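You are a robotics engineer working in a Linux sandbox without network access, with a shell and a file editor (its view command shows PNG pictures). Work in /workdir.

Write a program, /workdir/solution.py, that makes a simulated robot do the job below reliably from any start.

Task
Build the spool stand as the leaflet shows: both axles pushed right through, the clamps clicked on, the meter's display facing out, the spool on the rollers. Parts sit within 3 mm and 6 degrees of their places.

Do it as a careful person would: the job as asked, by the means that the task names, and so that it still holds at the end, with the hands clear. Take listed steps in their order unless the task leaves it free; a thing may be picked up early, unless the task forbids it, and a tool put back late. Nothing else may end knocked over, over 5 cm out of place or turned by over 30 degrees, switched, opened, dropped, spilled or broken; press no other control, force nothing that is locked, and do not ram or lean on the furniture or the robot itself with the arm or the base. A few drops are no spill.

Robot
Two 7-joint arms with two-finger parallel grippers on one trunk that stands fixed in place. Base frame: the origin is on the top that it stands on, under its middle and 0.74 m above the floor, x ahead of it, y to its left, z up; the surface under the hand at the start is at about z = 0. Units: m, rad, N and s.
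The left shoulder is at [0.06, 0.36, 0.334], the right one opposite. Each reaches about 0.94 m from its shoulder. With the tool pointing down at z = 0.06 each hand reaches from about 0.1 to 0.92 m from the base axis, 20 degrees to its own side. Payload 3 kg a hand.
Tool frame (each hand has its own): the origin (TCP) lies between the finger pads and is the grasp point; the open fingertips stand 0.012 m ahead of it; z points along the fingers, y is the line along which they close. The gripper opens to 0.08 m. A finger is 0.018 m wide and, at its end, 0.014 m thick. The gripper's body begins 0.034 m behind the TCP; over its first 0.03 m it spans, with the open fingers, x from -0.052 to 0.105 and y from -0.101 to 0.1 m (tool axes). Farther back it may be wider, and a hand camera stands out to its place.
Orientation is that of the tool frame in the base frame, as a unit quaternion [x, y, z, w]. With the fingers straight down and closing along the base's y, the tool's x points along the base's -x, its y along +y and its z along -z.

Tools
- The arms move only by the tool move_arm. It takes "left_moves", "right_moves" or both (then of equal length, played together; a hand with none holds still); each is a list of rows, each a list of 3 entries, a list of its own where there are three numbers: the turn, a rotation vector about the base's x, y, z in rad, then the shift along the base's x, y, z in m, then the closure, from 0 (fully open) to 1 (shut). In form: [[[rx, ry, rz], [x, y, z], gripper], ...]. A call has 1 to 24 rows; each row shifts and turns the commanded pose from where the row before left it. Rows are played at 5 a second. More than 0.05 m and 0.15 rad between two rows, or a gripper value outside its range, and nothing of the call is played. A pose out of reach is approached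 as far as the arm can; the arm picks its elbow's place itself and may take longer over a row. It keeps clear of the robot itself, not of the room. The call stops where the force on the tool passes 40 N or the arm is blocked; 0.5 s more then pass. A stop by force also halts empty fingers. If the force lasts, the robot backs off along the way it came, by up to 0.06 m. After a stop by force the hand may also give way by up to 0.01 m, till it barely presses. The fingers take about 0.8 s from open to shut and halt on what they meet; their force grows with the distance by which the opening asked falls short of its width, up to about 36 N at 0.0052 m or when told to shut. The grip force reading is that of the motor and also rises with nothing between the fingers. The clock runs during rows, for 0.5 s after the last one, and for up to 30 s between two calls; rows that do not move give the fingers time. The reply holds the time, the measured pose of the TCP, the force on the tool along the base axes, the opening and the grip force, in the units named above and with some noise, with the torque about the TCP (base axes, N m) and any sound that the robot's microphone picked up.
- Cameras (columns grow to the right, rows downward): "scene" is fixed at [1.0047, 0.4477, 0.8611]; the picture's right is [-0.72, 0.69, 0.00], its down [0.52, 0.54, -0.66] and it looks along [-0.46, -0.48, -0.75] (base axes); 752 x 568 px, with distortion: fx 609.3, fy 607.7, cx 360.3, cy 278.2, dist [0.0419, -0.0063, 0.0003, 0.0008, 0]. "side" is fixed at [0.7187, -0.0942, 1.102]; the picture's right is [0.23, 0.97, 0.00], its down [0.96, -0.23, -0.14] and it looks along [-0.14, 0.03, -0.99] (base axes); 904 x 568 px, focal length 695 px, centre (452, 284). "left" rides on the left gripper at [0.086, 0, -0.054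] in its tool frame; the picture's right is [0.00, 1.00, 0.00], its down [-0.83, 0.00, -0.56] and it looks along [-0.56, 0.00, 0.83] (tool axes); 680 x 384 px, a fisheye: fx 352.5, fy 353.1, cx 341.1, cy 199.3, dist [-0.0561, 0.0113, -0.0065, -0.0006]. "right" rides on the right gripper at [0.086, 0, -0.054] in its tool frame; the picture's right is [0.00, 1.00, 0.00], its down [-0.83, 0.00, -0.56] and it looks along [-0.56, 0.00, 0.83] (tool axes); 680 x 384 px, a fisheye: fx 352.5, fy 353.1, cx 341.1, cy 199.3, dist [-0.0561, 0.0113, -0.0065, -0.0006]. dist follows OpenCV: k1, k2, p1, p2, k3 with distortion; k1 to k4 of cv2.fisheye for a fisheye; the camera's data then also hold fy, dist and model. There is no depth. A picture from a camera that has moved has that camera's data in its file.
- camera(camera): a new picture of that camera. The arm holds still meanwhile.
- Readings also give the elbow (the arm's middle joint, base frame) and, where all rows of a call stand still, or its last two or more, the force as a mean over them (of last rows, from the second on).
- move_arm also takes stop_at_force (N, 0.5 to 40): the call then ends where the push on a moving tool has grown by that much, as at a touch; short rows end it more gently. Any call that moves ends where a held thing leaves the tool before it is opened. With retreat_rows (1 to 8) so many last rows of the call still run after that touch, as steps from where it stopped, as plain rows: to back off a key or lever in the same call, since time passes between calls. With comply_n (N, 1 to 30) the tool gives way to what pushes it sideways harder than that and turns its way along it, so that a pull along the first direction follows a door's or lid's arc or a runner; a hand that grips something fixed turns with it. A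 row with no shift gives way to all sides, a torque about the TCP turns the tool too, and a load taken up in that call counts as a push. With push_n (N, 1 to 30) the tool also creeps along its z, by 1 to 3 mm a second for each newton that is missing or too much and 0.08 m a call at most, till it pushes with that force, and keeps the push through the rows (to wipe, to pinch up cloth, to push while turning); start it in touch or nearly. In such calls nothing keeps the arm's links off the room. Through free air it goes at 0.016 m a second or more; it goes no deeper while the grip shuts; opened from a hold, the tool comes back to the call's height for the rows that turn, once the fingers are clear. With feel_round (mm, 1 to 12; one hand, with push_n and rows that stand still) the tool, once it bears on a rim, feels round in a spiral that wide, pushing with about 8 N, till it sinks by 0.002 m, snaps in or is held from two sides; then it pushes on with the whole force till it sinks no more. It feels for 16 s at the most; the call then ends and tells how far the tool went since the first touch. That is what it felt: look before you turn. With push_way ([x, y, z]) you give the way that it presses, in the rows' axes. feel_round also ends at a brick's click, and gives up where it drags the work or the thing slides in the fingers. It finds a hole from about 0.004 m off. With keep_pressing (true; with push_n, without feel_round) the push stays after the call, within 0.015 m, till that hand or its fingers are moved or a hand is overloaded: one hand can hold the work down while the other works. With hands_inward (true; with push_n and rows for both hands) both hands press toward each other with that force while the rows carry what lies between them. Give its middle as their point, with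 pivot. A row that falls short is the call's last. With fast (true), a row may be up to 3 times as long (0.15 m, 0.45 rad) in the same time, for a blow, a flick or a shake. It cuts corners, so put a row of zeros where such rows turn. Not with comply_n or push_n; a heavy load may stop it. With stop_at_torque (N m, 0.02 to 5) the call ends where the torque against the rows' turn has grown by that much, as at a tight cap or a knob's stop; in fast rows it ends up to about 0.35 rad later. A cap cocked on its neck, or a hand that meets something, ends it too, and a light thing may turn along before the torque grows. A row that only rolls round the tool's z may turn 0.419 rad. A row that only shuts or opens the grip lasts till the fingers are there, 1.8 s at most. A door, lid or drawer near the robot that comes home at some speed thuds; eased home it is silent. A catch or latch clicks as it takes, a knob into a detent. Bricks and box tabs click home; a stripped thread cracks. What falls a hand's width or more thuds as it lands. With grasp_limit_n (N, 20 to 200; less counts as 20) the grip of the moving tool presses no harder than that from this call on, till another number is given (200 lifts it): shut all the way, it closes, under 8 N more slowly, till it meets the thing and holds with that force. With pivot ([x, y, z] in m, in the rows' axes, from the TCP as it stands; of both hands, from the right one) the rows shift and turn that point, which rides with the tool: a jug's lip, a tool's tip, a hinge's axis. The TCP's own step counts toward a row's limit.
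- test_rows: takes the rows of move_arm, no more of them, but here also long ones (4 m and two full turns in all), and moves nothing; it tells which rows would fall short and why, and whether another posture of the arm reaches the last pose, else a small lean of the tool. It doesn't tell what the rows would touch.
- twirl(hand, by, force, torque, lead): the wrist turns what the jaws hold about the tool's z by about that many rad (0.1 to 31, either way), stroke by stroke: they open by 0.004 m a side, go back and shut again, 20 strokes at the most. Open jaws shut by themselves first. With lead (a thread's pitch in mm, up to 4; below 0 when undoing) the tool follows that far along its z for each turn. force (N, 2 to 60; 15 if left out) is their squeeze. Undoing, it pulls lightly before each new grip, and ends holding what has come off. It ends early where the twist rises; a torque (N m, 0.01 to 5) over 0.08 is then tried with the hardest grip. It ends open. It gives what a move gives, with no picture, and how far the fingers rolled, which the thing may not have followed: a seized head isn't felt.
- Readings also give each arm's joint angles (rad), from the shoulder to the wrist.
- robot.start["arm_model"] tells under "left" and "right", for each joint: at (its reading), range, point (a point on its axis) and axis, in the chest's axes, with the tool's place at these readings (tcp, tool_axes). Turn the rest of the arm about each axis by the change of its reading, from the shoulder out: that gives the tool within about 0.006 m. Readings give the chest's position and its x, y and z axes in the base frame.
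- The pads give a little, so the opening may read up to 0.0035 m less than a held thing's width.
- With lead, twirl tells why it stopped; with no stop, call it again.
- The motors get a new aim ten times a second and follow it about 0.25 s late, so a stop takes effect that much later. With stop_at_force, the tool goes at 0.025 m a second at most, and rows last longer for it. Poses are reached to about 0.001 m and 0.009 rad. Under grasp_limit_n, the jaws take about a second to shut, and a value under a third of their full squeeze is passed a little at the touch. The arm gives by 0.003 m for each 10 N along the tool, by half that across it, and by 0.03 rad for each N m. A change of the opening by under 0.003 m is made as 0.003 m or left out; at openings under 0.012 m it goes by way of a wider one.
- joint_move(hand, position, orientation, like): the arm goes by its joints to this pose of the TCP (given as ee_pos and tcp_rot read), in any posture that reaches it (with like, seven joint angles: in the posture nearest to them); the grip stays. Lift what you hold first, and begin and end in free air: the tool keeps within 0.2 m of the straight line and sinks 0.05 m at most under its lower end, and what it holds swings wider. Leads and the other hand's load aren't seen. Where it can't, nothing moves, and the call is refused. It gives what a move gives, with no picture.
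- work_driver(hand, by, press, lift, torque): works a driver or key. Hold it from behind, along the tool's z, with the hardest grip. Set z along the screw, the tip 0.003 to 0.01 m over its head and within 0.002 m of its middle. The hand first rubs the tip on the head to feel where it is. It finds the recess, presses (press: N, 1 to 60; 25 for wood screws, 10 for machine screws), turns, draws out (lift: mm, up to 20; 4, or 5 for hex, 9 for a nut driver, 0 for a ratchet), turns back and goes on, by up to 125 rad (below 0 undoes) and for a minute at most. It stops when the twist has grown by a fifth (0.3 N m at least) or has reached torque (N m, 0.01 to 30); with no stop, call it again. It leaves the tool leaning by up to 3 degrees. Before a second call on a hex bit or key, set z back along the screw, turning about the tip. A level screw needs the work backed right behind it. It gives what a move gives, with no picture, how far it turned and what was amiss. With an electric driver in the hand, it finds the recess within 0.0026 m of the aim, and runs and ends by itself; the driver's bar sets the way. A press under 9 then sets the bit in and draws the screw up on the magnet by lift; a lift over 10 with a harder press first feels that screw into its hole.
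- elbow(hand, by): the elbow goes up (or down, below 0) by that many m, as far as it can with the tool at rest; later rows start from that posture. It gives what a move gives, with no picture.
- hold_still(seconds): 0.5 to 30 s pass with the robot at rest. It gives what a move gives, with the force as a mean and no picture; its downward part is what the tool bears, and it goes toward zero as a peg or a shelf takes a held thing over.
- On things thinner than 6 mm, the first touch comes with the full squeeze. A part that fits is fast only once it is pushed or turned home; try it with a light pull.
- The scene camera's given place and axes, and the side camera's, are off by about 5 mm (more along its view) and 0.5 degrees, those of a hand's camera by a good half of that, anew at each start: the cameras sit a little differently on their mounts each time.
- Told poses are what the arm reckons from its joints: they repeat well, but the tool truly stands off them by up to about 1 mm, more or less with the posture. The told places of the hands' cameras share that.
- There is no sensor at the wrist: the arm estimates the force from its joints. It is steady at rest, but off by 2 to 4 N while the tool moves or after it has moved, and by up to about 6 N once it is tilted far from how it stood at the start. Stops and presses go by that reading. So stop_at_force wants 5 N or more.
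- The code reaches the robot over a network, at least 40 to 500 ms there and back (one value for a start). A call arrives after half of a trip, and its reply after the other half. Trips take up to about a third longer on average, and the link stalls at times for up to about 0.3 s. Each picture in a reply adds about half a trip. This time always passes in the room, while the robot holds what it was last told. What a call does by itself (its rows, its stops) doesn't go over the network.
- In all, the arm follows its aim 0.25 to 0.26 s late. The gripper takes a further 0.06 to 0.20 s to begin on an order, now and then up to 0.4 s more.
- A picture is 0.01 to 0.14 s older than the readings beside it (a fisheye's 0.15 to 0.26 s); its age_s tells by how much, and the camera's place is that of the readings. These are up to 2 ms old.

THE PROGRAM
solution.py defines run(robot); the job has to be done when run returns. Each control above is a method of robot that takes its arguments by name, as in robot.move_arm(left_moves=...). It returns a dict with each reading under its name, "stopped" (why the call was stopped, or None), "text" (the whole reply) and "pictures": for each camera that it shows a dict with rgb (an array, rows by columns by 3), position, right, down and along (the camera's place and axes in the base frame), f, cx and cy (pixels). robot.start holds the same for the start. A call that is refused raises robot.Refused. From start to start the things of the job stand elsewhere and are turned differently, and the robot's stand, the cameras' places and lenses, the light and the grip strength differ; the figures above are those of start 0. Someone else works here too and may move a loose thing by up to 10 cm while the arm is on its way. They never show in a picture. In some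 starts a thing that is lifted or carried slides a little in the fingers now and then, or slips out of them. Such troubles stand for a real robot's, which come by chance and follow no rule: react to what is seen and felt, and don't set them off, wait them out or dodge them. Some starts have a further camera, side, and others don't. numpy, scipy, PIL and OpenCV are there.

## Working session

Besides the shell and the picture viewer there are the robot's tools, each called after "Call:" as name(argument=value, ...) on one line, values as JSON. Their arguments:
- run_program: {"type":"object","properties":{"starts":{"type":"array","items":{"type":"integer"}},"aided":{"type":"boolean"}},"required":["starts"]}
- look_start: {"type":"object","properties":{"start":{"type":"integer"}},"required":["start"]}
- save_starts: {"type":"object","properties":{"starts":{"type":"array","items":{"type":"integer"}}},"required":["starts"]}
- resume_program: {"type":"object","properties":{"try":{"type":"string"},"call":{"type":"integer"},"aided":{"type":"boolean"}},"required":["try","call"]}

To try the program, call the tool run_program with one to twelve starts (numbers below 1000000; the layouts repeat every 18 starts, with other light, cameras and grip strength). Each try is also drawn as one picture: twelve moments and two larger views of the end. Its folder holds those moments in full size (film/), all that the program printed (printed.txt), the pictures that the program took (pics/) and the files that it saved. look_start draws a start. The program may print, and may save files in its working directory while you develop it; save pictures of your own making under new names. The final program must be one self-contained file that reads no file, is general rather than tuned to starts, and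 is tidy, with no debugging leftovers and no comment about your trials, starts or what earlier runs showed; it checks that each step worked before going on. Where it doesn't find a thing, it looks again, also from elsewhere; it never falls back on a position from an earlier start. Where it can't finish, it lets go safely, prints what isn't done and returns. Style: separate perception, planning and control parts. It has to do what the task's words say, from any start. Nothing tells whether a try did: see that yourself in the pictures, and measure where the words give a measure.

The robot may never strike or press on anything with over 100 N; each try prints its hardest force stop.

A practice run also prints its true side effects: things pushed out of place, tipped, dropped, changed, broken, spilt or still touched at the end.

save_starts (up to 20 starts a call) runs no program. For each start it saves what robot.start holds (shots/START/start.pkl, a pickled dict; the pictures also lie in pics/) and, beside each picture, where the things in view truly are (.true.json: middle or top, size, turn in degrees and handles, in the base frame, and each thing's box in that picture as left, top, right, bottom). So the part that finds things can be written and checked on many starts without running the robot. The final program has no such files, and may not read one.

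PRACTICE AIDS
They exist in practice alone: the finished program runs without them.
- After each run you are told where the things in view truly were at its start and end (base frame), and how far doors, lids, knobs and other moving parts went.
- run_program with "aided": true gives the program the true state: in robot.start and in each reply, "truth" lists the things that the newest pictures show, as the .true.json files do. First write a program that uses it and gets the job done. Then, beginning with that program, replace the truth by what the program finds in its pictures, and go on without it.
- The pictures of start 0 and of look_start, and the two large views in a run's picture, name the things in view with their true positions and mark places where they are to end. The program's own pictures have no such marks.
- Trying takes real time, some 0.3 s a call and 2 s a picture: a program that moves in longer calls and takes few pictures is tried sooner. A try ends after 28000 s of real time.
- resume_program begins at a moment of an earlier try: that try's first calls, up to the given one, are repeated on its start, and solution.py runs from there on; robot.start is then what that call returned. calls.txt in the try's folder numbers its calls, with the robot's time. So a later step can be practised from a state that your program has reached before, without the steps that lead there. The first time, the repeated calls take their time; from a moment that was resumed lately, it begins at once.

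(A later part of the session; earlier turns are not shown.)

View /tmp/m0.png

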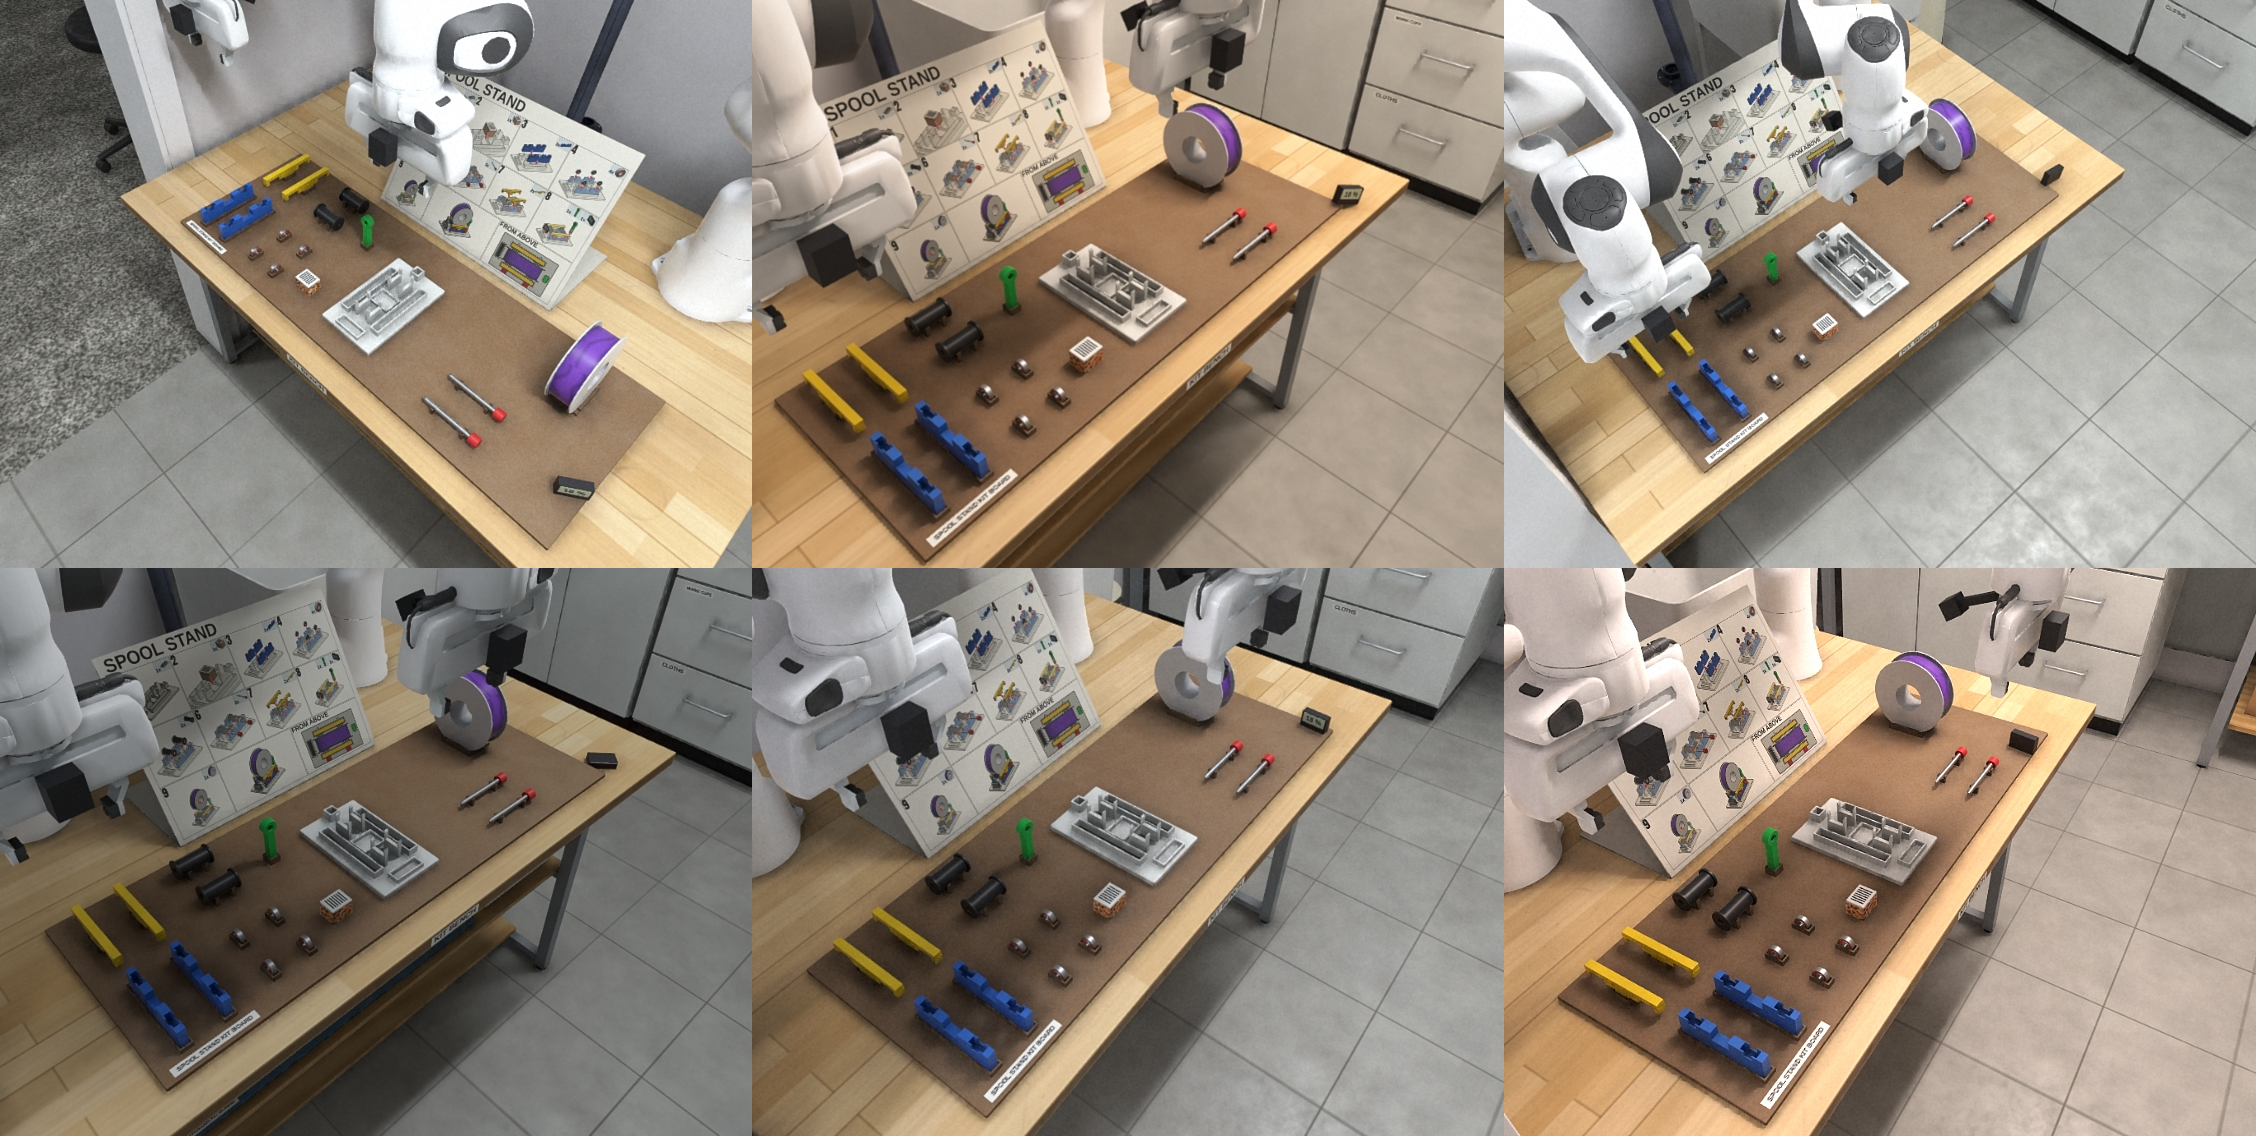

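```bash
cd /workdir; cat > /tmp/a.py <<'E'
import json,pickle,glob
import numpy as np
ref=None
for s in range(18):
    d=pickle.load(open(f'shots/{s}/start.pkl','rb'))
    print('START',s, list(d['pictures'].keys()), d['left_ee_pos'], d['right_ee_pos'], d['left_tcp_rot'], d['right_tcp_rot'], {k:v['rgb'].shape for k,v in d['pictures'].items()}, d['pictures']['scene']['position'])
    seen=set()
    for f in glob.glob(f'shots/{s}/pics/*.true.json'):
        t=json.load(open(f))
        for x in t['things']:
            key=(x['name'],tuple(x['centre']),tuple(x['size']),x['yaw'],x['tilt'])
            seen.add(key)
    if ref is None: ref=seen; print(sorted(seen))
    else:
        for k in sorted(seen-ref): print('    ',k)
E
python3 /tmp/a.py
```

```text
START 0 ['scene', 'right', 'left', 'side'] [0.4852, -0.0034, 0.3076] [0.4816, -0.4719, 0.3108] [0.0, 1.0, 0.0, 0.0] [0.0, 1.0, 0.0, 0.0] {'scene': (568, 752, 3), 'right': (384, 680, 3), 'left': (384, 680, 3), 'side': (568, 904, 3)} [1.0047 0.4477 0.8611]
[('bearing clamp', (0.395, -0.405, 0.022), (0.012, 0.12, 0.028), 90.0, 0), ('bearing clamp', (0.395, -0.343, 0.022), (0.012, 0.12, 0.028), 90.0, 0), ('desiccant cartridge', (0.57, -0.135, 0.022), (0.036, 0.028, 0.028), 90.0, 0), ('filament guide', (0.42, -0.135, 0.048), (0.024, 0.012, 0.08), 90.0, 0), ('flanged roller', (0.359, -0.235, 0.026), (0.032, 0.032, 0.058), 0.0, 90), ('flanged roller', (0.429, -0.235, 0.026), (0.032, 0.032, 0.058), 0.0, 90), ('humidity meter', (0.553, 0.408, 0.024), (0.048, 0.014, 0.032), 125.0, 0), ('knobbed axle', (0.534, 0.222, 0.021), (0.018, 0.018, 0.109), 0.0, 90), ('knobbed axle', (0.594, 0.222, 0.021), (0.018, 0.018, 0.109), 0.0, 90), ('red bearing', (0.519, -0.265, 0.019), (0.022, 0.022, 0.007), 0.0, 90), ('red bearing', (0.519, -0.205,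 0.019), (0.022, 0.022, 0.007), 0.0, 90), ('red bearing', (0.589, -0.265, 0.019), (0.022, 0.022, 0.007), 0.0, 90), ('red bearing', (0.589, -0.205, 0.019), (0.022, 0.022, 0.007), 0.0, 90), ('sample spool', (0.41, 0.32, 0.08), (0.14, 0.14, 0.044), -142.0, 90), ('side cheek', (0.55, -0.405, 0.027), (0.012, 0.12, 0.037), 90.0, 0), ('side cheek', (0.55, -0.343, 0.027), (0.012, 0.12, 0.037), 90.0, 0)]
START 1 ['scene', 'right', 'left', 'side'] [0.5725, 0.0563, 0.3353] [0.5322, -0.42, 0.3067] [0.0, 1.0, 0.0, 0.0] [0.0, 1.0, 0.0, 0.0] {'scene': (568, 752, 3), 'right': (384, 680, 3), 'left': (384, 680, 3), 'side': (568, 904, 3)} [ 1.0446 -0.5985  0.7394]
     ('humidity meter', (0.638, 0.439, 0.022), (0.048, 0.014, 0.032), 65.0, 16)
     ('sample spool', (0.41, 0.32, 0.08), (0.14, 0.14, 0.044), -137.0, 90)
START 2 ['scene', 'right', 'left', 'side'] [0.5364, 0.0062, 0.2795] [0.5248, -0.4042, 0.2648] [0.0, 1.0, -0.001, 0.001] [0.0, 1.0, 0.0, -0.001] {'scene': (568, 752, 3), 'right': (384, 680, 3), 'left': (384, 680, 3), 'side': (568, 904, 3)} [ 1.1421 -0.5562  1.2154]
     ('humidity meter', (0.602, 0.447, 0.021), (0.048, 0.014, 0.032), -90.0, 13)
     ('sample spool', (0.41, 0.32, 0.08), (0.14, 0.14, 0.044), -144.0, 90)
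START 3 ['scene', 'right', 'left', 'side'] [0.6502, 0.0015, 0.3475] [0.5344, -0.4263, 0.3208] [0.0, 1.0, -0.001, 0.0] [0.0, 1.0, 0.0, 0.0] {'scene': (568, 752, 3), 'right': (384, 680, 3), 'left': (384, 680, 3), 'side': (568, 904, 3)} [ 1.0774 -0.555   0.7507]
     ('humidity meter', (0.612, 0.458, 0.007), (0.048, 0.014, 0.032), -136.0, 90)
     ('sample spool', (0.41, 0.32, 0.08), (0.14, 0.14, 0.044), -134.0, 90)
START 4 ['scene', 'right', 'left', 'side'] [0.6323, 0.028, 0.3497] [0.4673, -0.3383, 0.3392] [0.0, 1.0, 0.0, 0.0] [0.0, 1.0, 0.0, 0.0] {'scene': (568, 752, 3), 'right': (384, 680, 3), 'left': (384, 680, 3), 'side': (568, 904, 3)} [ 0.9511 -0.6237  0.7772]
     ('humidity meter', (0.609, 0.412, 0.024), (0.048, 0.014, 0.032), -4.0, 0)
     ('knobbed axle', (0.535, 0.221, 0.021), (0.018, 0.018, 0.109), 0.0, 90)
     ('knobbed axle', (0.595, 0.221, 0.021), (0.018, 0.018, 0.109), 0.0, 90)
     ('sample spool', (0.41, 0.32, 0.08), (0.14, 0.14, 0.044), -140.0, 90)
START 5 ['scene', 'right', 'left', 'side'] [0.6562, 0.059, 0.2851] [0.4332, -0.4006, 0.3034] [0.0, 1.0, 0.0, 0.0] [-0.001, 1.0, 0.001, -0.002] {'scene': (568, 752, 3), 'right': (384, 680, 3), 'left': (384, 680, 3), 'side': (568, 904, 3)} [ 0.9049 -0.7444  0.7189]
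     ('bearing clamp', (0.395, -0.455, 0.022), (0.012, 0.12, 0.028), 90.0, 0)
     ('bearing clamp', (0.395, -0.393, 0.022), (0.012, 0.12, 0.028), 90.0, 0)
     ('desiccant cartridge', (0.57, -0.185, 0.022), (0.036, 0.028, 0.028), 90.0, 0)
     ('filament guide', (0.42, -0.185, 0.048), (0.024, 0.012, 0.08), 90.0, 0)
     ('flanged roller', (0.359, -0.285, 0.026), (0.032, 0.032, 0.058), 0.0, 90)
     ('flanged roller', (0.429, -0.285, 0.026), (0.032, 0.032, 0.058), 0.0, 90)
     ('humidity meter', (0.618, 0.302, 0.024), (0.048, 0.014, 0.032), 173.0, 0)
     ('knobbed axle', (0.534, 0.172, 0.021), (0.018, 0.018, 0.109), 0.0, 90)
     ('knobbed axle', (0.594, 0.172, 0.021), (0.018, 0.018, 0.109), 0.0, 90)
     ('red bearing', (0.519, -0.315, 0.019), (0.022, 0.022, 0.007), 0.0, 90)
     ('red bearing', (0.519, -0.255, 0.019), (0.022, 0.022, 0.007), 0.0, 90)
     ('red bearing', (0.589, -0.315, 0.019), (0.022, 0.022, 0.007), 0.0, 90)
     ('red bearing', (0.589, -0.255, 0.019), (0.022, 0.022, 0.007), 0.0, 90)
     ('sample spool', (0.41, 0.27, 0.08), (0.14, 0.14, 0.044), -140.0, 90)
     ('side cheek', (0.55, -0.455, 0.027), (0.012, 0.12, 0.037), 90.0, 0)
     ('side cheek', (0.55, -0.393, 0.027), (0.012, 0.12, 0.037), 90.0, 0)
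START 6 ['scene', 'right', 'left', 'side'] [0.6108, 0.0269, 0.3467] [0.5015, -0.4772, 0.2906] [0.0, 1.0, 0.0, 0.0] [0.0, 1.0, 0.0, 0.0] {'scene': (568, 752, 3), 'right': (384, 680, 3), 'left': (384, 680, 3), 'side': (568, 904, 3)} [ 1.0746 -0.7157  0.6571]
     ('humidity meter', (0.5, 0.46, 0.016), (0.048, 0.014, 0.032), -58.0, 0)
     ('sample spool', (0.41, 0.32, 0.08), (0.14, 0.14, 0.044), -3.0, 90)
     ('side cheek', (0.624, -0.448, 0.027), (0.012, 0.12, 0.037), 5.0, 0)
START 7 ['scene', 'right', 'left', 'side'] [0.6184, 0.0397, 0.323] [0.4979, -0.3541, 0.3197] [0.0, 1.0, 0.0, 0.0] [0.0, 1.0, 0.0, 0.0] {'scene': (568, 752, 3), 'right': (384, 680, 3), 'left': (384, 680, 3), 'side': (568, 904, 3)} [1.0202 0.5773 0.7228]
     ('humidity meter', (0.62, 0.355, 0.024), (0.048, 0.014, 0.032), -16.0, 0)
     ('knobbed axle', (0.535, 0.221, 0.021), (0.018, 0.018, 0.109), 0.0, 90)
     ('knobbed axle', (0.595, 0.221, 0.021), (0.018, 0.018, 0.109), 0.0, 90)
     ('sample spool', (0.41, 0.32, 0.08), (0.14, 0.14, 0.044), -140.0, 90)
START 8 ['scene', 'right', 'left', 'side'] [0.6772, 0.0923, 0.2552] [0.4687, -0.3983, 0.2968] [0.0, 1.0, 0.0, 0.0] [0.0, 1.0, 0.0, 0.0] {'scene': (568, 752, 3), 'right': (384, 680, 3), 'left': (384, 680, 3), 'side': (568, 904, 3)} [ 0.8229 -0.6509  0.8208]
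     ('humidity meter', (0.63, 0.393, 0.024), (0.048, 0.014, 0.032), -139.0, 0)
     ('sample spool', (0.41, 0.32, 0.08), (0.14, 0.14, 0.044), -139.0, 90)
START 9 ['scene', 'right', 'left', 'side'] [0.6329, -0.0026, 0.3455] [0.4827, -0.4099, 0.3139] [0.0, 1.0, 0.0, 0.001] [0.003, 1.0, 0.003, 0.001] {'scene': (568, 752, 3), 'right': (384, 680, 3), 'left': (384, 680, 3), 'side': (568, 904, 3)} [ 1.0869 -0.5006  0.7985]
     ('humidity meter', (0.602, 0.425, 0.024), (0.048, 0.014, 0.032), 68.0, 0)
     ('sample spool', (0.41, 0.32, 0.08), (0.14, 0.14, 0.044), -134.0, 90)
     ('side cheek', (0.623, -0.258, 0.027), (0.012, 0.12, 0.037), -3.0, 0)
START 10 ['scene', 'right', 'left', 'side'] [0.6216, 0.111, 0.3413] [0.4949, -0.4013, 0.2952] [0.0, 1.0, 0.0, 0.0] [0.0, 1.0, 0.0, 0.0] {'scene': (568, 752, 3), 'right': (384, 680, 3), 'left': (384, 680, 3), 'side': (568, 904, 3)} [ 0.9828 -0.6184  0.7588]
     ('humidity meter', (0.564, 0.455, 0.007), (0.048, 0.014, 0.032), 175.0, 90)
START 11 ['scene', 'right', 'left', 'side'] [0.5583, -0.0651, 0.3296] [0.4032, -0.4904, 0.3026] [-0.001, 1.0, 0.0, 0.0] [0.001, 1.0, 0.0, 0.0] {'scene': (568, 752, 3), 'right': (384, 680, 3), 'left': (384, 680, 3), 'side': (568, 904, 3)} [ 0.7819 -0.6371  0.9127]
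     ('bearing clamp', (0.395, -0.505, 0.022), (0.012, 0.12, 0.028), 90.0, 0)
     ('bearing clamp', (0.395, -0.443, 0.022), (0.012, 0.12, 0.028), 90.0, 0)
     ('desiccant cartridge', (0.57, -0.235, 0.022), (0.036, 0.028, 0.028), 90.0, 0)
     ('filament guide', (0.42, -0.235, 0.048), (0.024, 0.012, 0.08), 90.0, 0)
     ('flanged roller', (0.359, -0.335, 0.026), (0.032, 0.032, 0.058), 0.0, 90)
     ('flanged roller', (0.429, -0.335, 0.026), (0.032, 0.032, 0.058), 0.0, 90)
     ('humidity meter', (0.633, 0.249, 0.024), (0.048, 0.014, 0.032), -145.0, 0)
     ('knobbed axle', (0.534, 0.122, 0.021), (0.018, 0.018, 0.109), 0.0, 90)
     ('knobbed axle', (0.594, 0.122, 0.021), (0.018, 0.018, 0.109), 0.0, 90)
     ('red bearing', (0.519, -0.365, 0.019), (0.022, 0.022, 0.007), 0.0, 90)
     ('red bearing', (0.519, -0.305, 0.019), (0.022, 0.022, 0.007), 0.0, 90)
     ('red bearing', (0.589, -0.365, 0.019), (0.022, 0.022, 0.007), 0.0, 90)
     ('red bearing', (0.589, -0.305, 0.019), (0.022, 0.022, 0.007), 0.0, 90)
     ('sample spool', (0.41, 0.22, 0.08), (0.14, 0.14, 0.044), -140.0, 90)
     ('side cheek', (0.55, -0.505, 0.027), (0.012, 0.12, 0.037), 90.0, 0)
     ('side cheek', (0.55, -0.443, 0.027), (0.012, 0.12, 0.037), 90.0, 0)
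START 12 ['scene', 'right', 'left', 'side'] [0.6263, -0.0009, 0.2498] [0.5022, -0.4352, 0.3056] [0.0, 1.0, 0.0, 0.0] [0.0, 1.0, 0.0, 0.0] {'scene': (568, 752, 3), 'right': (384, 680, 3), 'left': (384, 680, 3), 'side': (568, 904, 3)} [ 1.3145 -0.7188  0.9663]
     ('humidity meter', (0.527, 0.487, 0.016), (0.048, 0.014, 0.032), -168.0, 0)
     ('knobbed axle', (0.535, 0.221, 0.021), (0.018, 0.018, 0.109), 0.0, 90)
     ('knobbed axle', (0.595, 0.221, 0.021), (0.018, 0.018, 0.109), 0.0, 90)
     ('sample spool', (0.41, 0.32, 0.08), (0.14, 0.14, 0.044), -149.0, 90)
START 13 ['scene', 'right', 'left', 'side'] [0.558, 0.0517, 0.3281] [0.4117, -0.3532, 0.2773] [-0.001, 1.0, 0.0, 0.0] [0.0, 1.0, -0.001, 0.0] {'scene': (568, 752, 3), 'right': (384, 680, 3), 'left': (384, 680, 3), 'side': (568, 904, 3)} [1.0515 0.5732 0.7264]
     ('humidity meter', (0.604, 0.371, 0.024), (0.048, 0.014, 0.032), 31.0, 0)
     ('sample spool', (0.41, 0.32, 0.08), (0.14, 0.14, 0.044), -141.0, 90)
START 14 ['scene', 'right', 'left', 'side'] [0.5949, 0.0266, 0.2605] [0.4746, -0.4759, 0.2862] [0.0, 1.0, 0.0, 0.0] [0.001, 1.0, 0.0, -0.001] {'scene': (568, 752, 3), 'right': (384, 680, 3), 'left': (384, 680, 3), 'side': (568, 904, 3)} [ 0.9008 -0.6393  0.8122]
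     ('humidity meter', (0.568, 0.476, 0.016), (0.048, 0.014, 0.032), 154.0, 0)
     ('sample spool', (0.41, 0.32, 0.08), (0.14, 0.14, 0.044), -149.0, 90)
START 15 ['scene', 'right', 'left', 'side'] [0.5587, -0.0438, 0.2793] [0.489, -0.46, 0.3455] [0.001, 1.0, 0.0, 0.001] [0.0, 1.0, 0.0, 0.0] {'scene': (568, 752, 3), 'right': (384, 680, 3), 'left': (384, 680, 3), 'side': (568, 904, 3)} [ 0.8653 -0.7262  0.7675]
     ('bearing clamp', (0.395, -0.455, 0.022), (0.012, 0.12, 0.028), 90.0, 0)
     ('bearing clamp', (0.395, -0.393, 0.022), (0.012, 0.12, 0.028), 90.0, 0)
     ('desiccant cartridge', (0.57, -0.185, 0.022), (0.036, 0.028, 0.028), 90.0, 0)
     ('filament guide', (0.42, -0.185, 0.048), (0.024, 0.012, 0.08), 90.0, 0)
     ('flanged roller', (0.359, -0.285, 0.026), (0.032, 0.032, 0.058), 0.0, 90)
     ('flanged roller', (0.429, -0.285, 0.026), (0.032, 0.032, 0.058), 0.0, 90)
     ('humidity meter', (0.579, 0.346, 0.024), (0.048, 0.014, 0.032), 37.0, 0)
     ('knobbed axle', (0.534, 0.171, 0.021), (0.018, 0.018, 0.109), 0.0, 90)
     ('knobbed axle', (0.594, 0.171, 0.021), (0.018, 0.018, 0.109), 0.0, 90)
     ('red bearing', (0.519, -0.315, 0.019), (0.022, 0.022, 0.007), 0.0, 90)
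     ('red bearing', (0.519, -0.255, 0.019), (0.022, 0.022, 0.007), 0.0, 90)
     ('red bearing', (0.589, -0.315, 0.019), (0.022, 0.022, 0.007), 0.0, 90)
     ('red bearing', (0.589, -0.255, 0.019), (0.022, 0.022, 0.007), 0.0, 90)
     ('sample spool', (0.41, 0.27, 0.08), (0.14, 0.14, 0.044), -142.0, 90)
     ('side cheek', (0.55, -0.455, 0.027), (0.012, 0.12, 0.037), 90.0, 0)
     ('side cheek', (0.55, -0.393, 0.027), (0.012, 0.12, 0.037), 90.0, 0)
START 16 ['scene', 'right', 'left', 'side'] [0.6679, 0.165, 0.312] [0.5177, -0.4288, 0.3407] [-0.001, 1.0, 0.0, 0.0] [0.0, 1.0, 0.001, 0.0] {'scene': (568, 752, 3), 'right': (384, 680, 3), 'left': (384, 680, 3), 'side': (568, 904, 3)} [ 1.2063 -0.225   0.7659]
     ('bearing clamp', (0.593, -0.317, 0.022), (0.012, 0.12, 0.028), 135.0, 0)
     ('bearing clamp', (0.637, -0.36, 0.022), (0.012, 0.12, 0.028), 135.0, 0)
     ('desiccant cartridge', (0.569, -0.046, 0.022), (0.036, 0.028, 0.028), 135.0, 0)
     ('filament guide', (0.463, -0.152, 0.048), (0.024, 0.012, 0.08), 135.0, 0)
     ('flanged roller', (0.491, -0.266, 0.026), (0.032, 0.032, 0.058), 45.0, 90)
     ('flanged roller', (0.54, -0.216, 0.026), (0.032, 0.032, 0.058), 45.0, 90)
     ('humidity meter', (0.298, 0.359, 0.007), (0.048, 0.014, 0.032), 139.0, 90)
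     ('knobbed axle', (0.292, 0.181, 0.021), (0.018, 0.018, 0.109), 45.0, 90)
     ('knobbed axle', (0.334, 0.224, 0.021), (0.018, 0.018, 0.109), 45.0, 90)
     ('red bearing', (0.583, -0.131, 0.019), (0.022, 0.022, 0.007), 45.0, 90)
     ('red bearing', (0.625, -0.174, 0.019), (0.022, 0.022, 0.007), 45.0, 90)
     ('red bearing', (0.632, -0.082, 0.019), (0.022, 0.022, 0.007), 45.0, 90)
     ('red bearing', (0.675, -0.124, 0.019), (0.022, 0.022, 0.007), 45.0, 90)
     ('sample spool', (0.134, 0.163, 0.08), (0.14, 0.14, 0.044), -89.0, 90)
     ('side cheek', (0.702, -0.207, 0.027), (0.012, 0.12, 0.037), 135.0, 0)
     ('side cheek', (0.816, -0.215, 0.027), (0.012, 0.12, 0.037), -145.0, 0)
START 17 ['scene', 'right', 'left', 'side'] [0.5564, 0.0618, 0.3154] [0.4302, -0.4233, 0.3382] [0.0, 1.0, 0.0, 0.0] [0.0, 1.0, 0.0, 0.0] {'scene': (568, 752, 3), 'right': (384, 680, 3), 'left': (384, 680, 3), 'side': (568, 904, 3)} [ 0.8542 -0.7475  0.6772]
     ('humidity meter', (0.525, 0.488, 0.016), (0.048, 0.014, 0.032), -99.0, 0)
     ('sample spool', (0.41, 0.32, 0.08), (0.14, 0.14, 0.044), -149.0, 90)
```

View /tmp/m1.png

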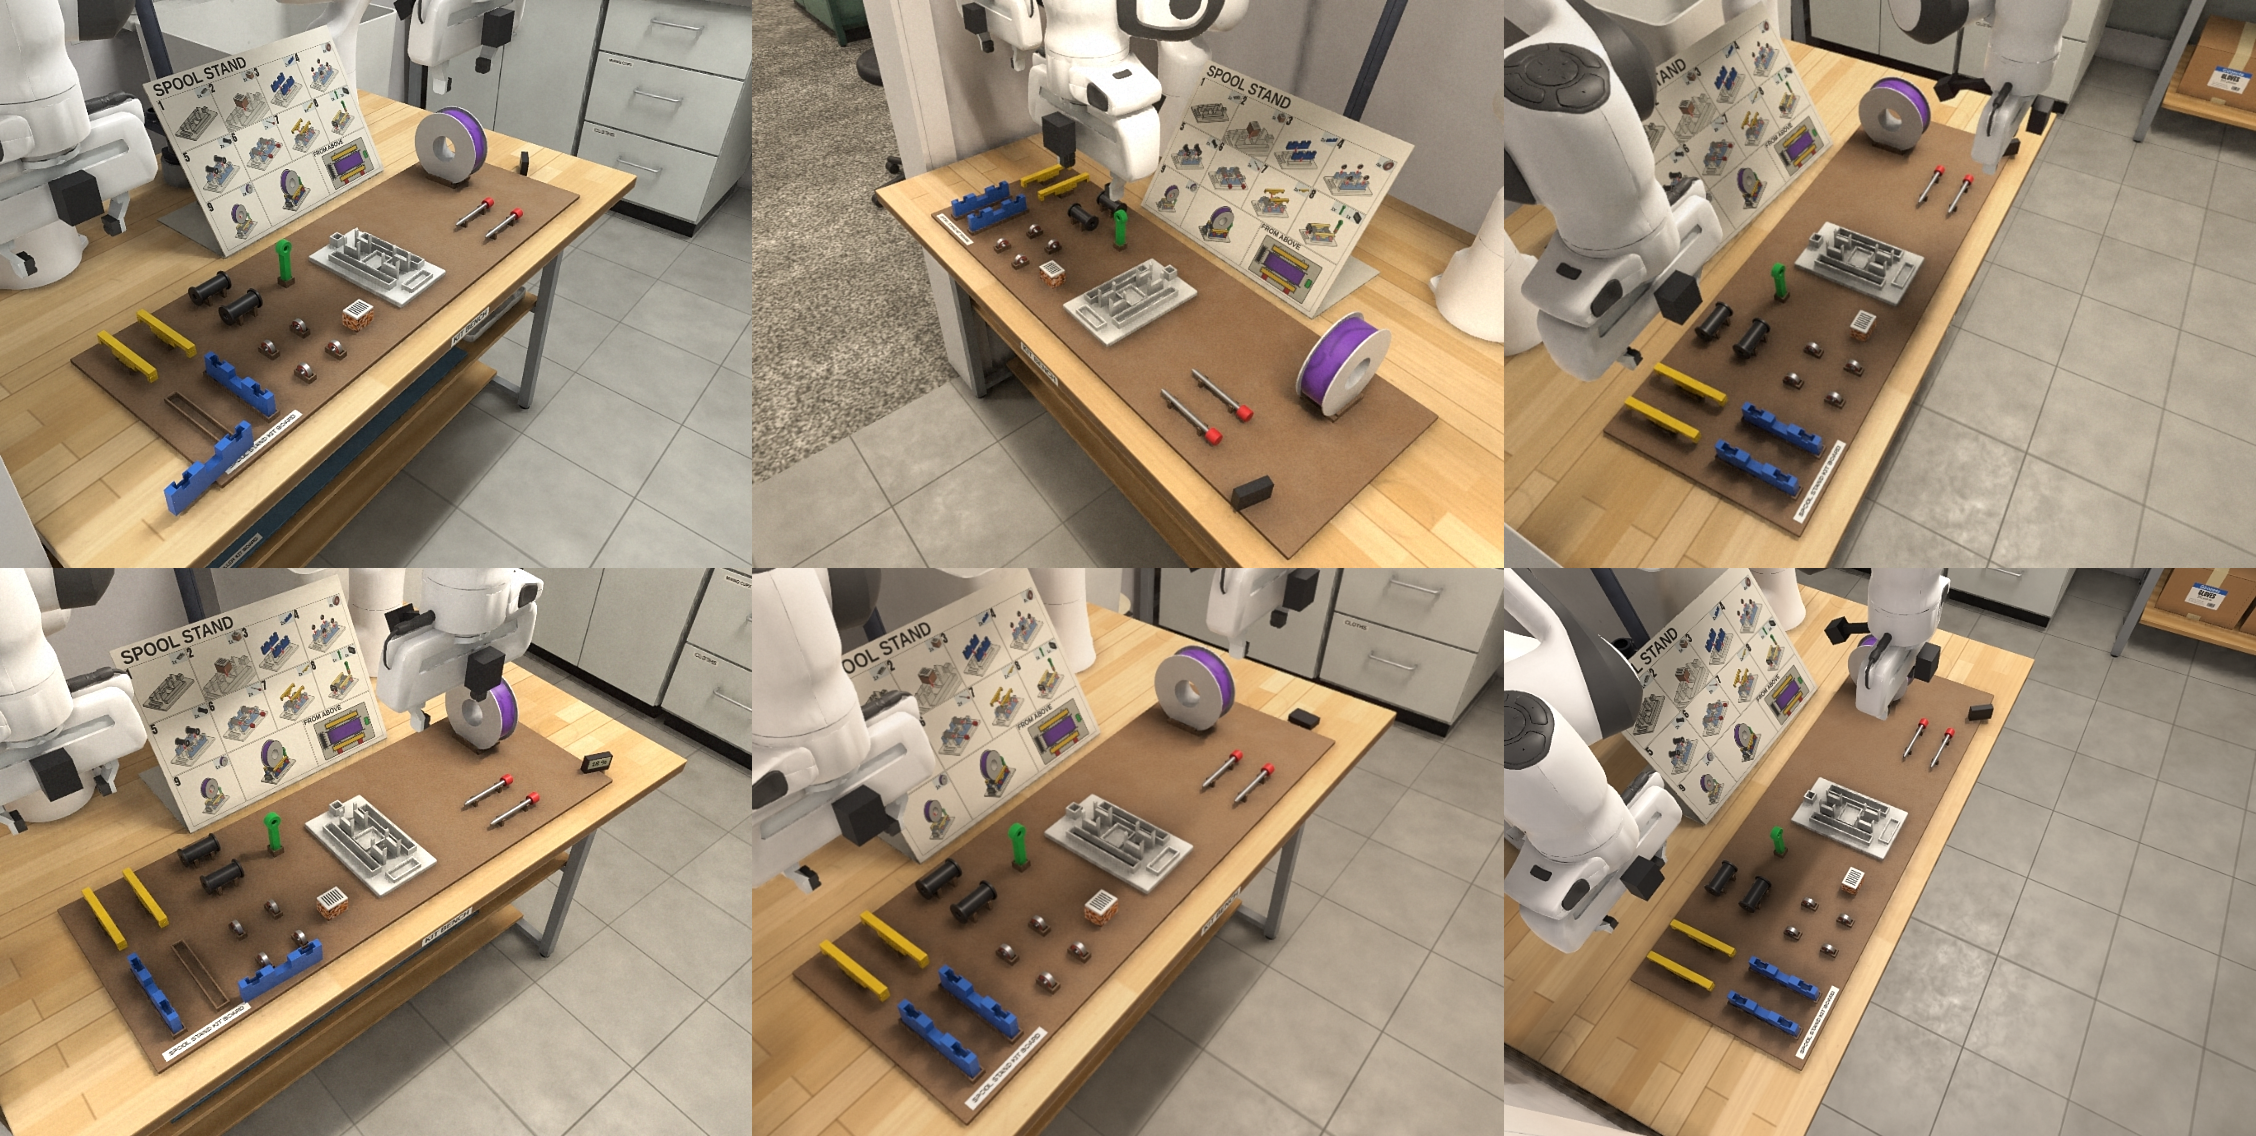

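View /tmp/m2.png

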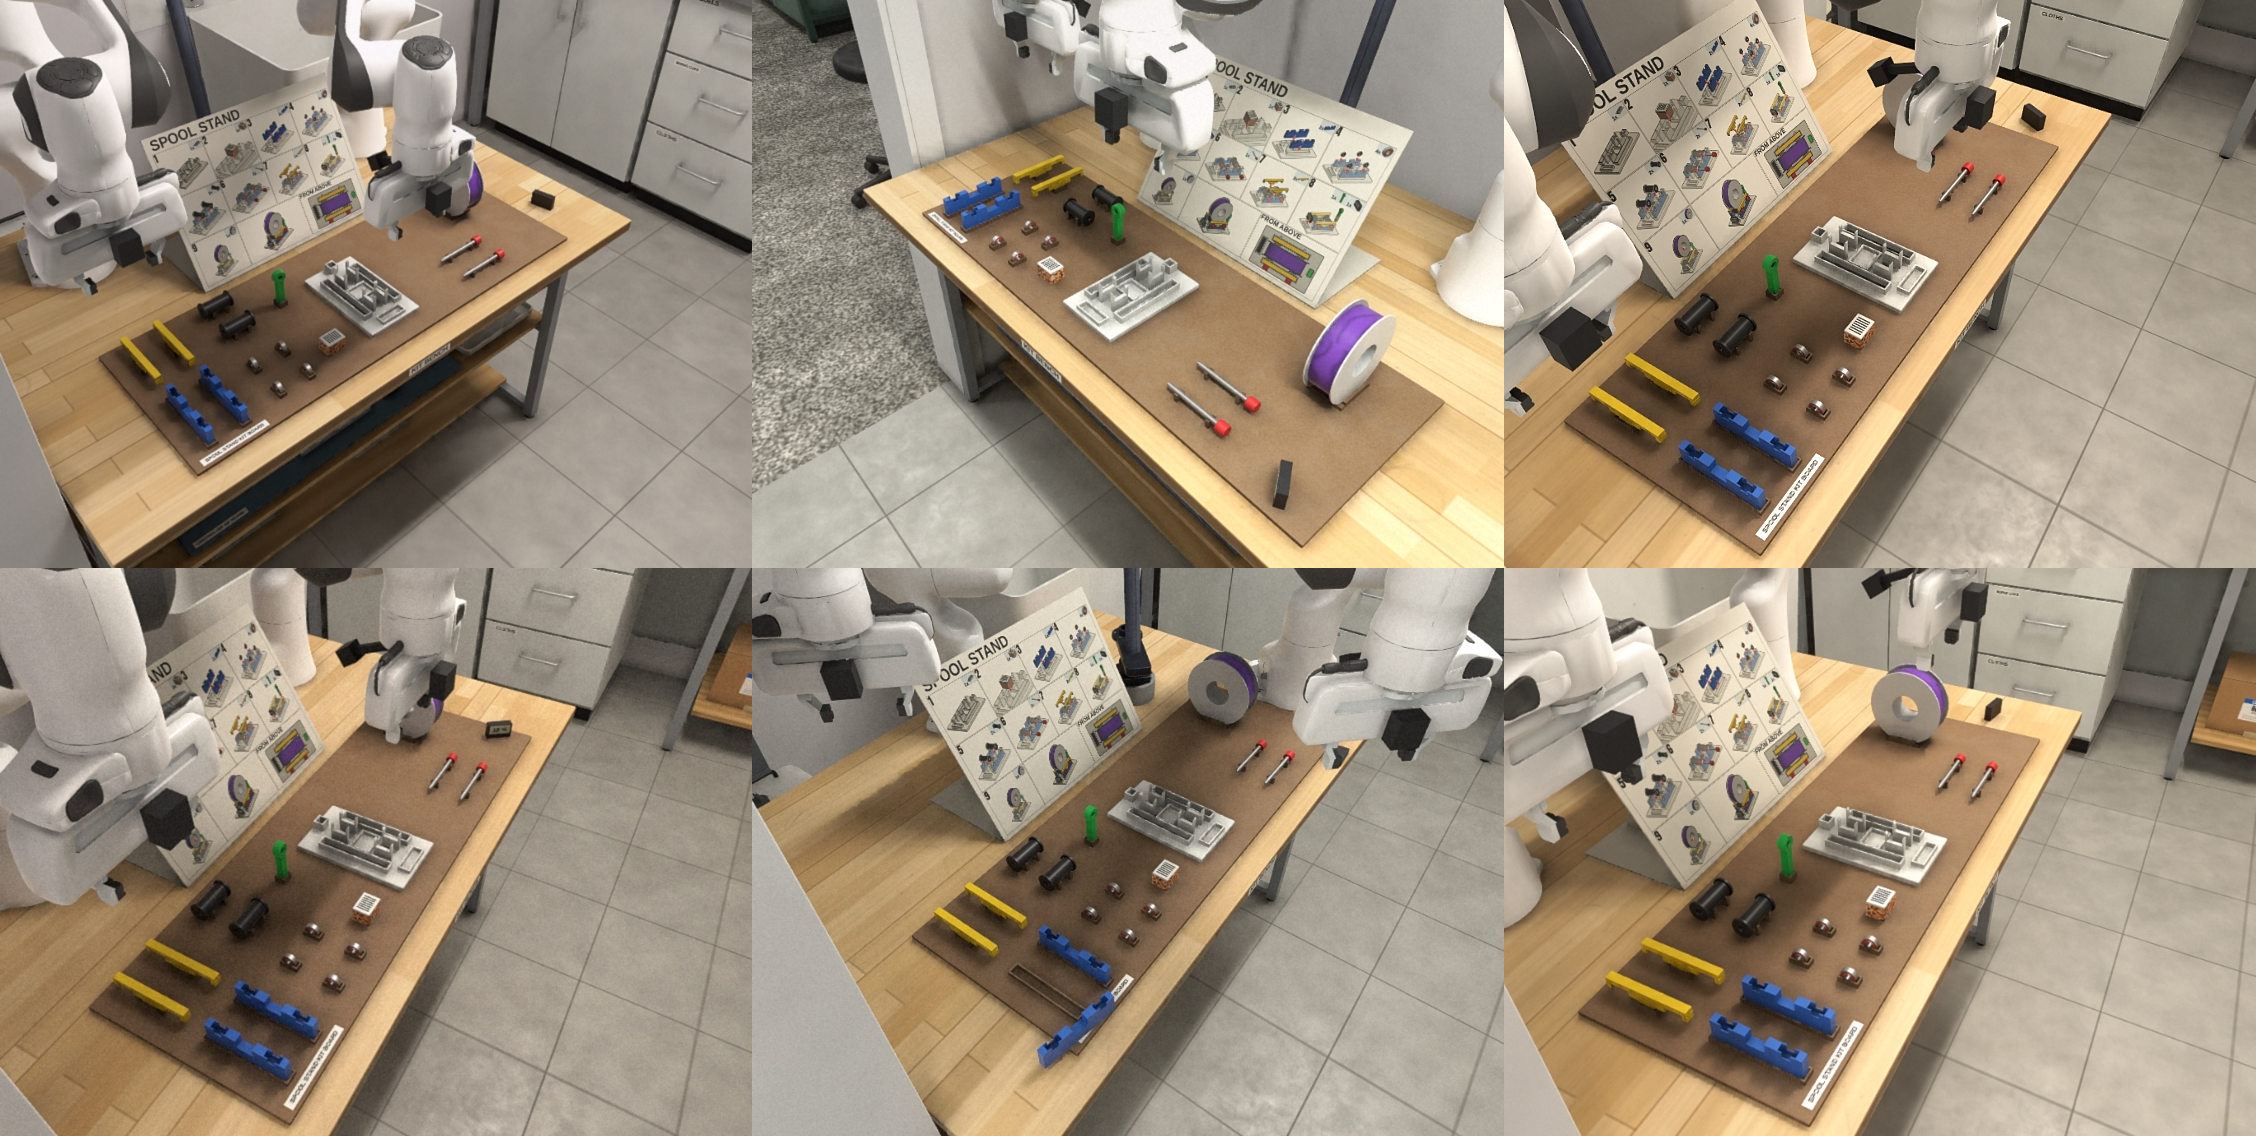

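```bash
mkdir -p /workdir/dev; cd /workdir; cat > dev/mini.py <<'E'
import numpy as np, pickle, time
from scipy.spatial.transform import Rotation as Rot
def down(yaw=0.0, lean=0.0, roll=0.0):
    return Rot.from_euler('z',yaw,degrees=True)*Rot.from_euler('x',roll,degrees=True)*Rot.from_euler('y',lean,degrees=True)*Rot.from_quat([0,1,0,0])
class Arm:
    def __init__(s,robot,side):
        s.robot=robot; s.side=side; s.last=robot.start; s.sync(); s.grip=1-robot.start[side+'_grip_width']/0.08
        s.grip=min(1,max(0,s.grip))
    def sync(s):
        s.p=np.array(s.last[s.side+'_ee_pos']); s.R=Rot.from_quat(s.last[s.side+'_tcp_rot'])
    def go(s,p=None,R=None,grip=None,step=0.045,still=0,**kw):
        p=s.p if p is None else np.array(p,float); R=s.R if R is None else R
        if grip is not None: s.grip=grip
        d=p-s.p; w=(R*s.R.inv()).as_rotvec()
        n=int(max(1,np.ceil(np.linalg.norm(d)/step),np.ceil(np.linalg.norm(w)/0.14)))
        rows=[[list(w/n),list(d/n),s.grip]]*n+[[[0,0,0],[0,0,0],s.grip]]*still
        for i in range(0,len(rows),24):
            s.last=s.robot.move_arm(**{s.side+'_moves':rows[i:i+24]},**kw)
            if s.last['stopped']:
                print('STOP',s.last['stopped']); s.sync(); return s.last
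        s.p=p; s.R=R
        return s.last
    def show(s,tag=''):
        l=s.last; k=s.side
        print(tag,'t',l['time'],'cmd',np.round(s.p,4),'pos',l[k+'_ee_pos'],l[k+'_tcp_rot'],'F',l[k+'_force'],'T',l[k+'_torque'],'w',l[k+'_grip_width'],l[k+'_grip_force'],'q',l[k+'_joint angles'])
SHOTS=[]
def snap(robot,cam,tag=''):
    r=robot.camera(camera=cam); pic=r['pictures'][cam]
    SHOTS.append(dict(tag=tag,cam=cam,pic=pic,r={k:v for k,v in r.items() if k!='pictures'}))
    return r
def dump():
    pickle.dump(SHOTS,open('shots.pkl','wb'))
E
cat dev/mini.py > solution.py; cat >> solution.py <<'E'
def run(robot):
    print([m for m in dir(robot) if not m.startswith('_')])
    L=Arm(robot,'left'); R=Arm(robot,'right')
    r=L.go([0.5,0.05,0.30],down(0)); print(r['text']); print(r.keys(), r['pictures'].keys())
    L.go(None,down(90)); L.show()
    L.go([0.45,0.0,0.25],down(175,-20)); L.show()
    r=snap(robot,'left','leaf'); print(r['text']); print(r.get('truth'))
    for y in (-0.1,0.0,0.1):
        L.go([0.33,y,0.2],down(175,-15)); L.show(); snap(robot,'left','leaf')
        L.go([0.37,y,0.11],down(175,-20)); L.show(); snap(robot,'left','leaf')
    dump()
E
```

```text
(no output)
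```

Call:
save_starts(starts=[18,19,21,24,34,1000,5003,77777])

```text
shots/18: start.pkl, pics/000_scene.true.json, pics/000_right.true.json, pics/000_left.true.json, pics/000_side.true.json
shots/19: start.pkl, pics/000_scene.true.json, pics/000_right.true.json, pics/000_left.true.json, pics/000_side.true.json
shots/21: start.pkl, pics/000_scene.true.json, pics/000_right.true.json, pics/000_left.true.json, pics/000_side.true.json
shots/24: start.pkl, pics/000_scene.true.json, pics/000_right.true.json, pics/000_left.true.json, pics/000_side.true.json
shots/34: start.pkl, pics/000_scene.true.json, pics/000_right.true.json, pics/000_left.true.json, pics/000_side.true.json
shots/1000: start.pkl, pics/000_scene.true.json, pics/000_right.true.json, pics/000_left.true.json, pics/000_side.true.json
shots/5003: start.pkl, pics/000_scene.true.json, pics/000_right.true.json, pics/000_left.true.json, pics/000_side.true.json
shots/77777: start.pkl, pics/000_scene.true.json, pics/000_right.true.json, pics/000_left.true.json, pics/000_side.true.json
```

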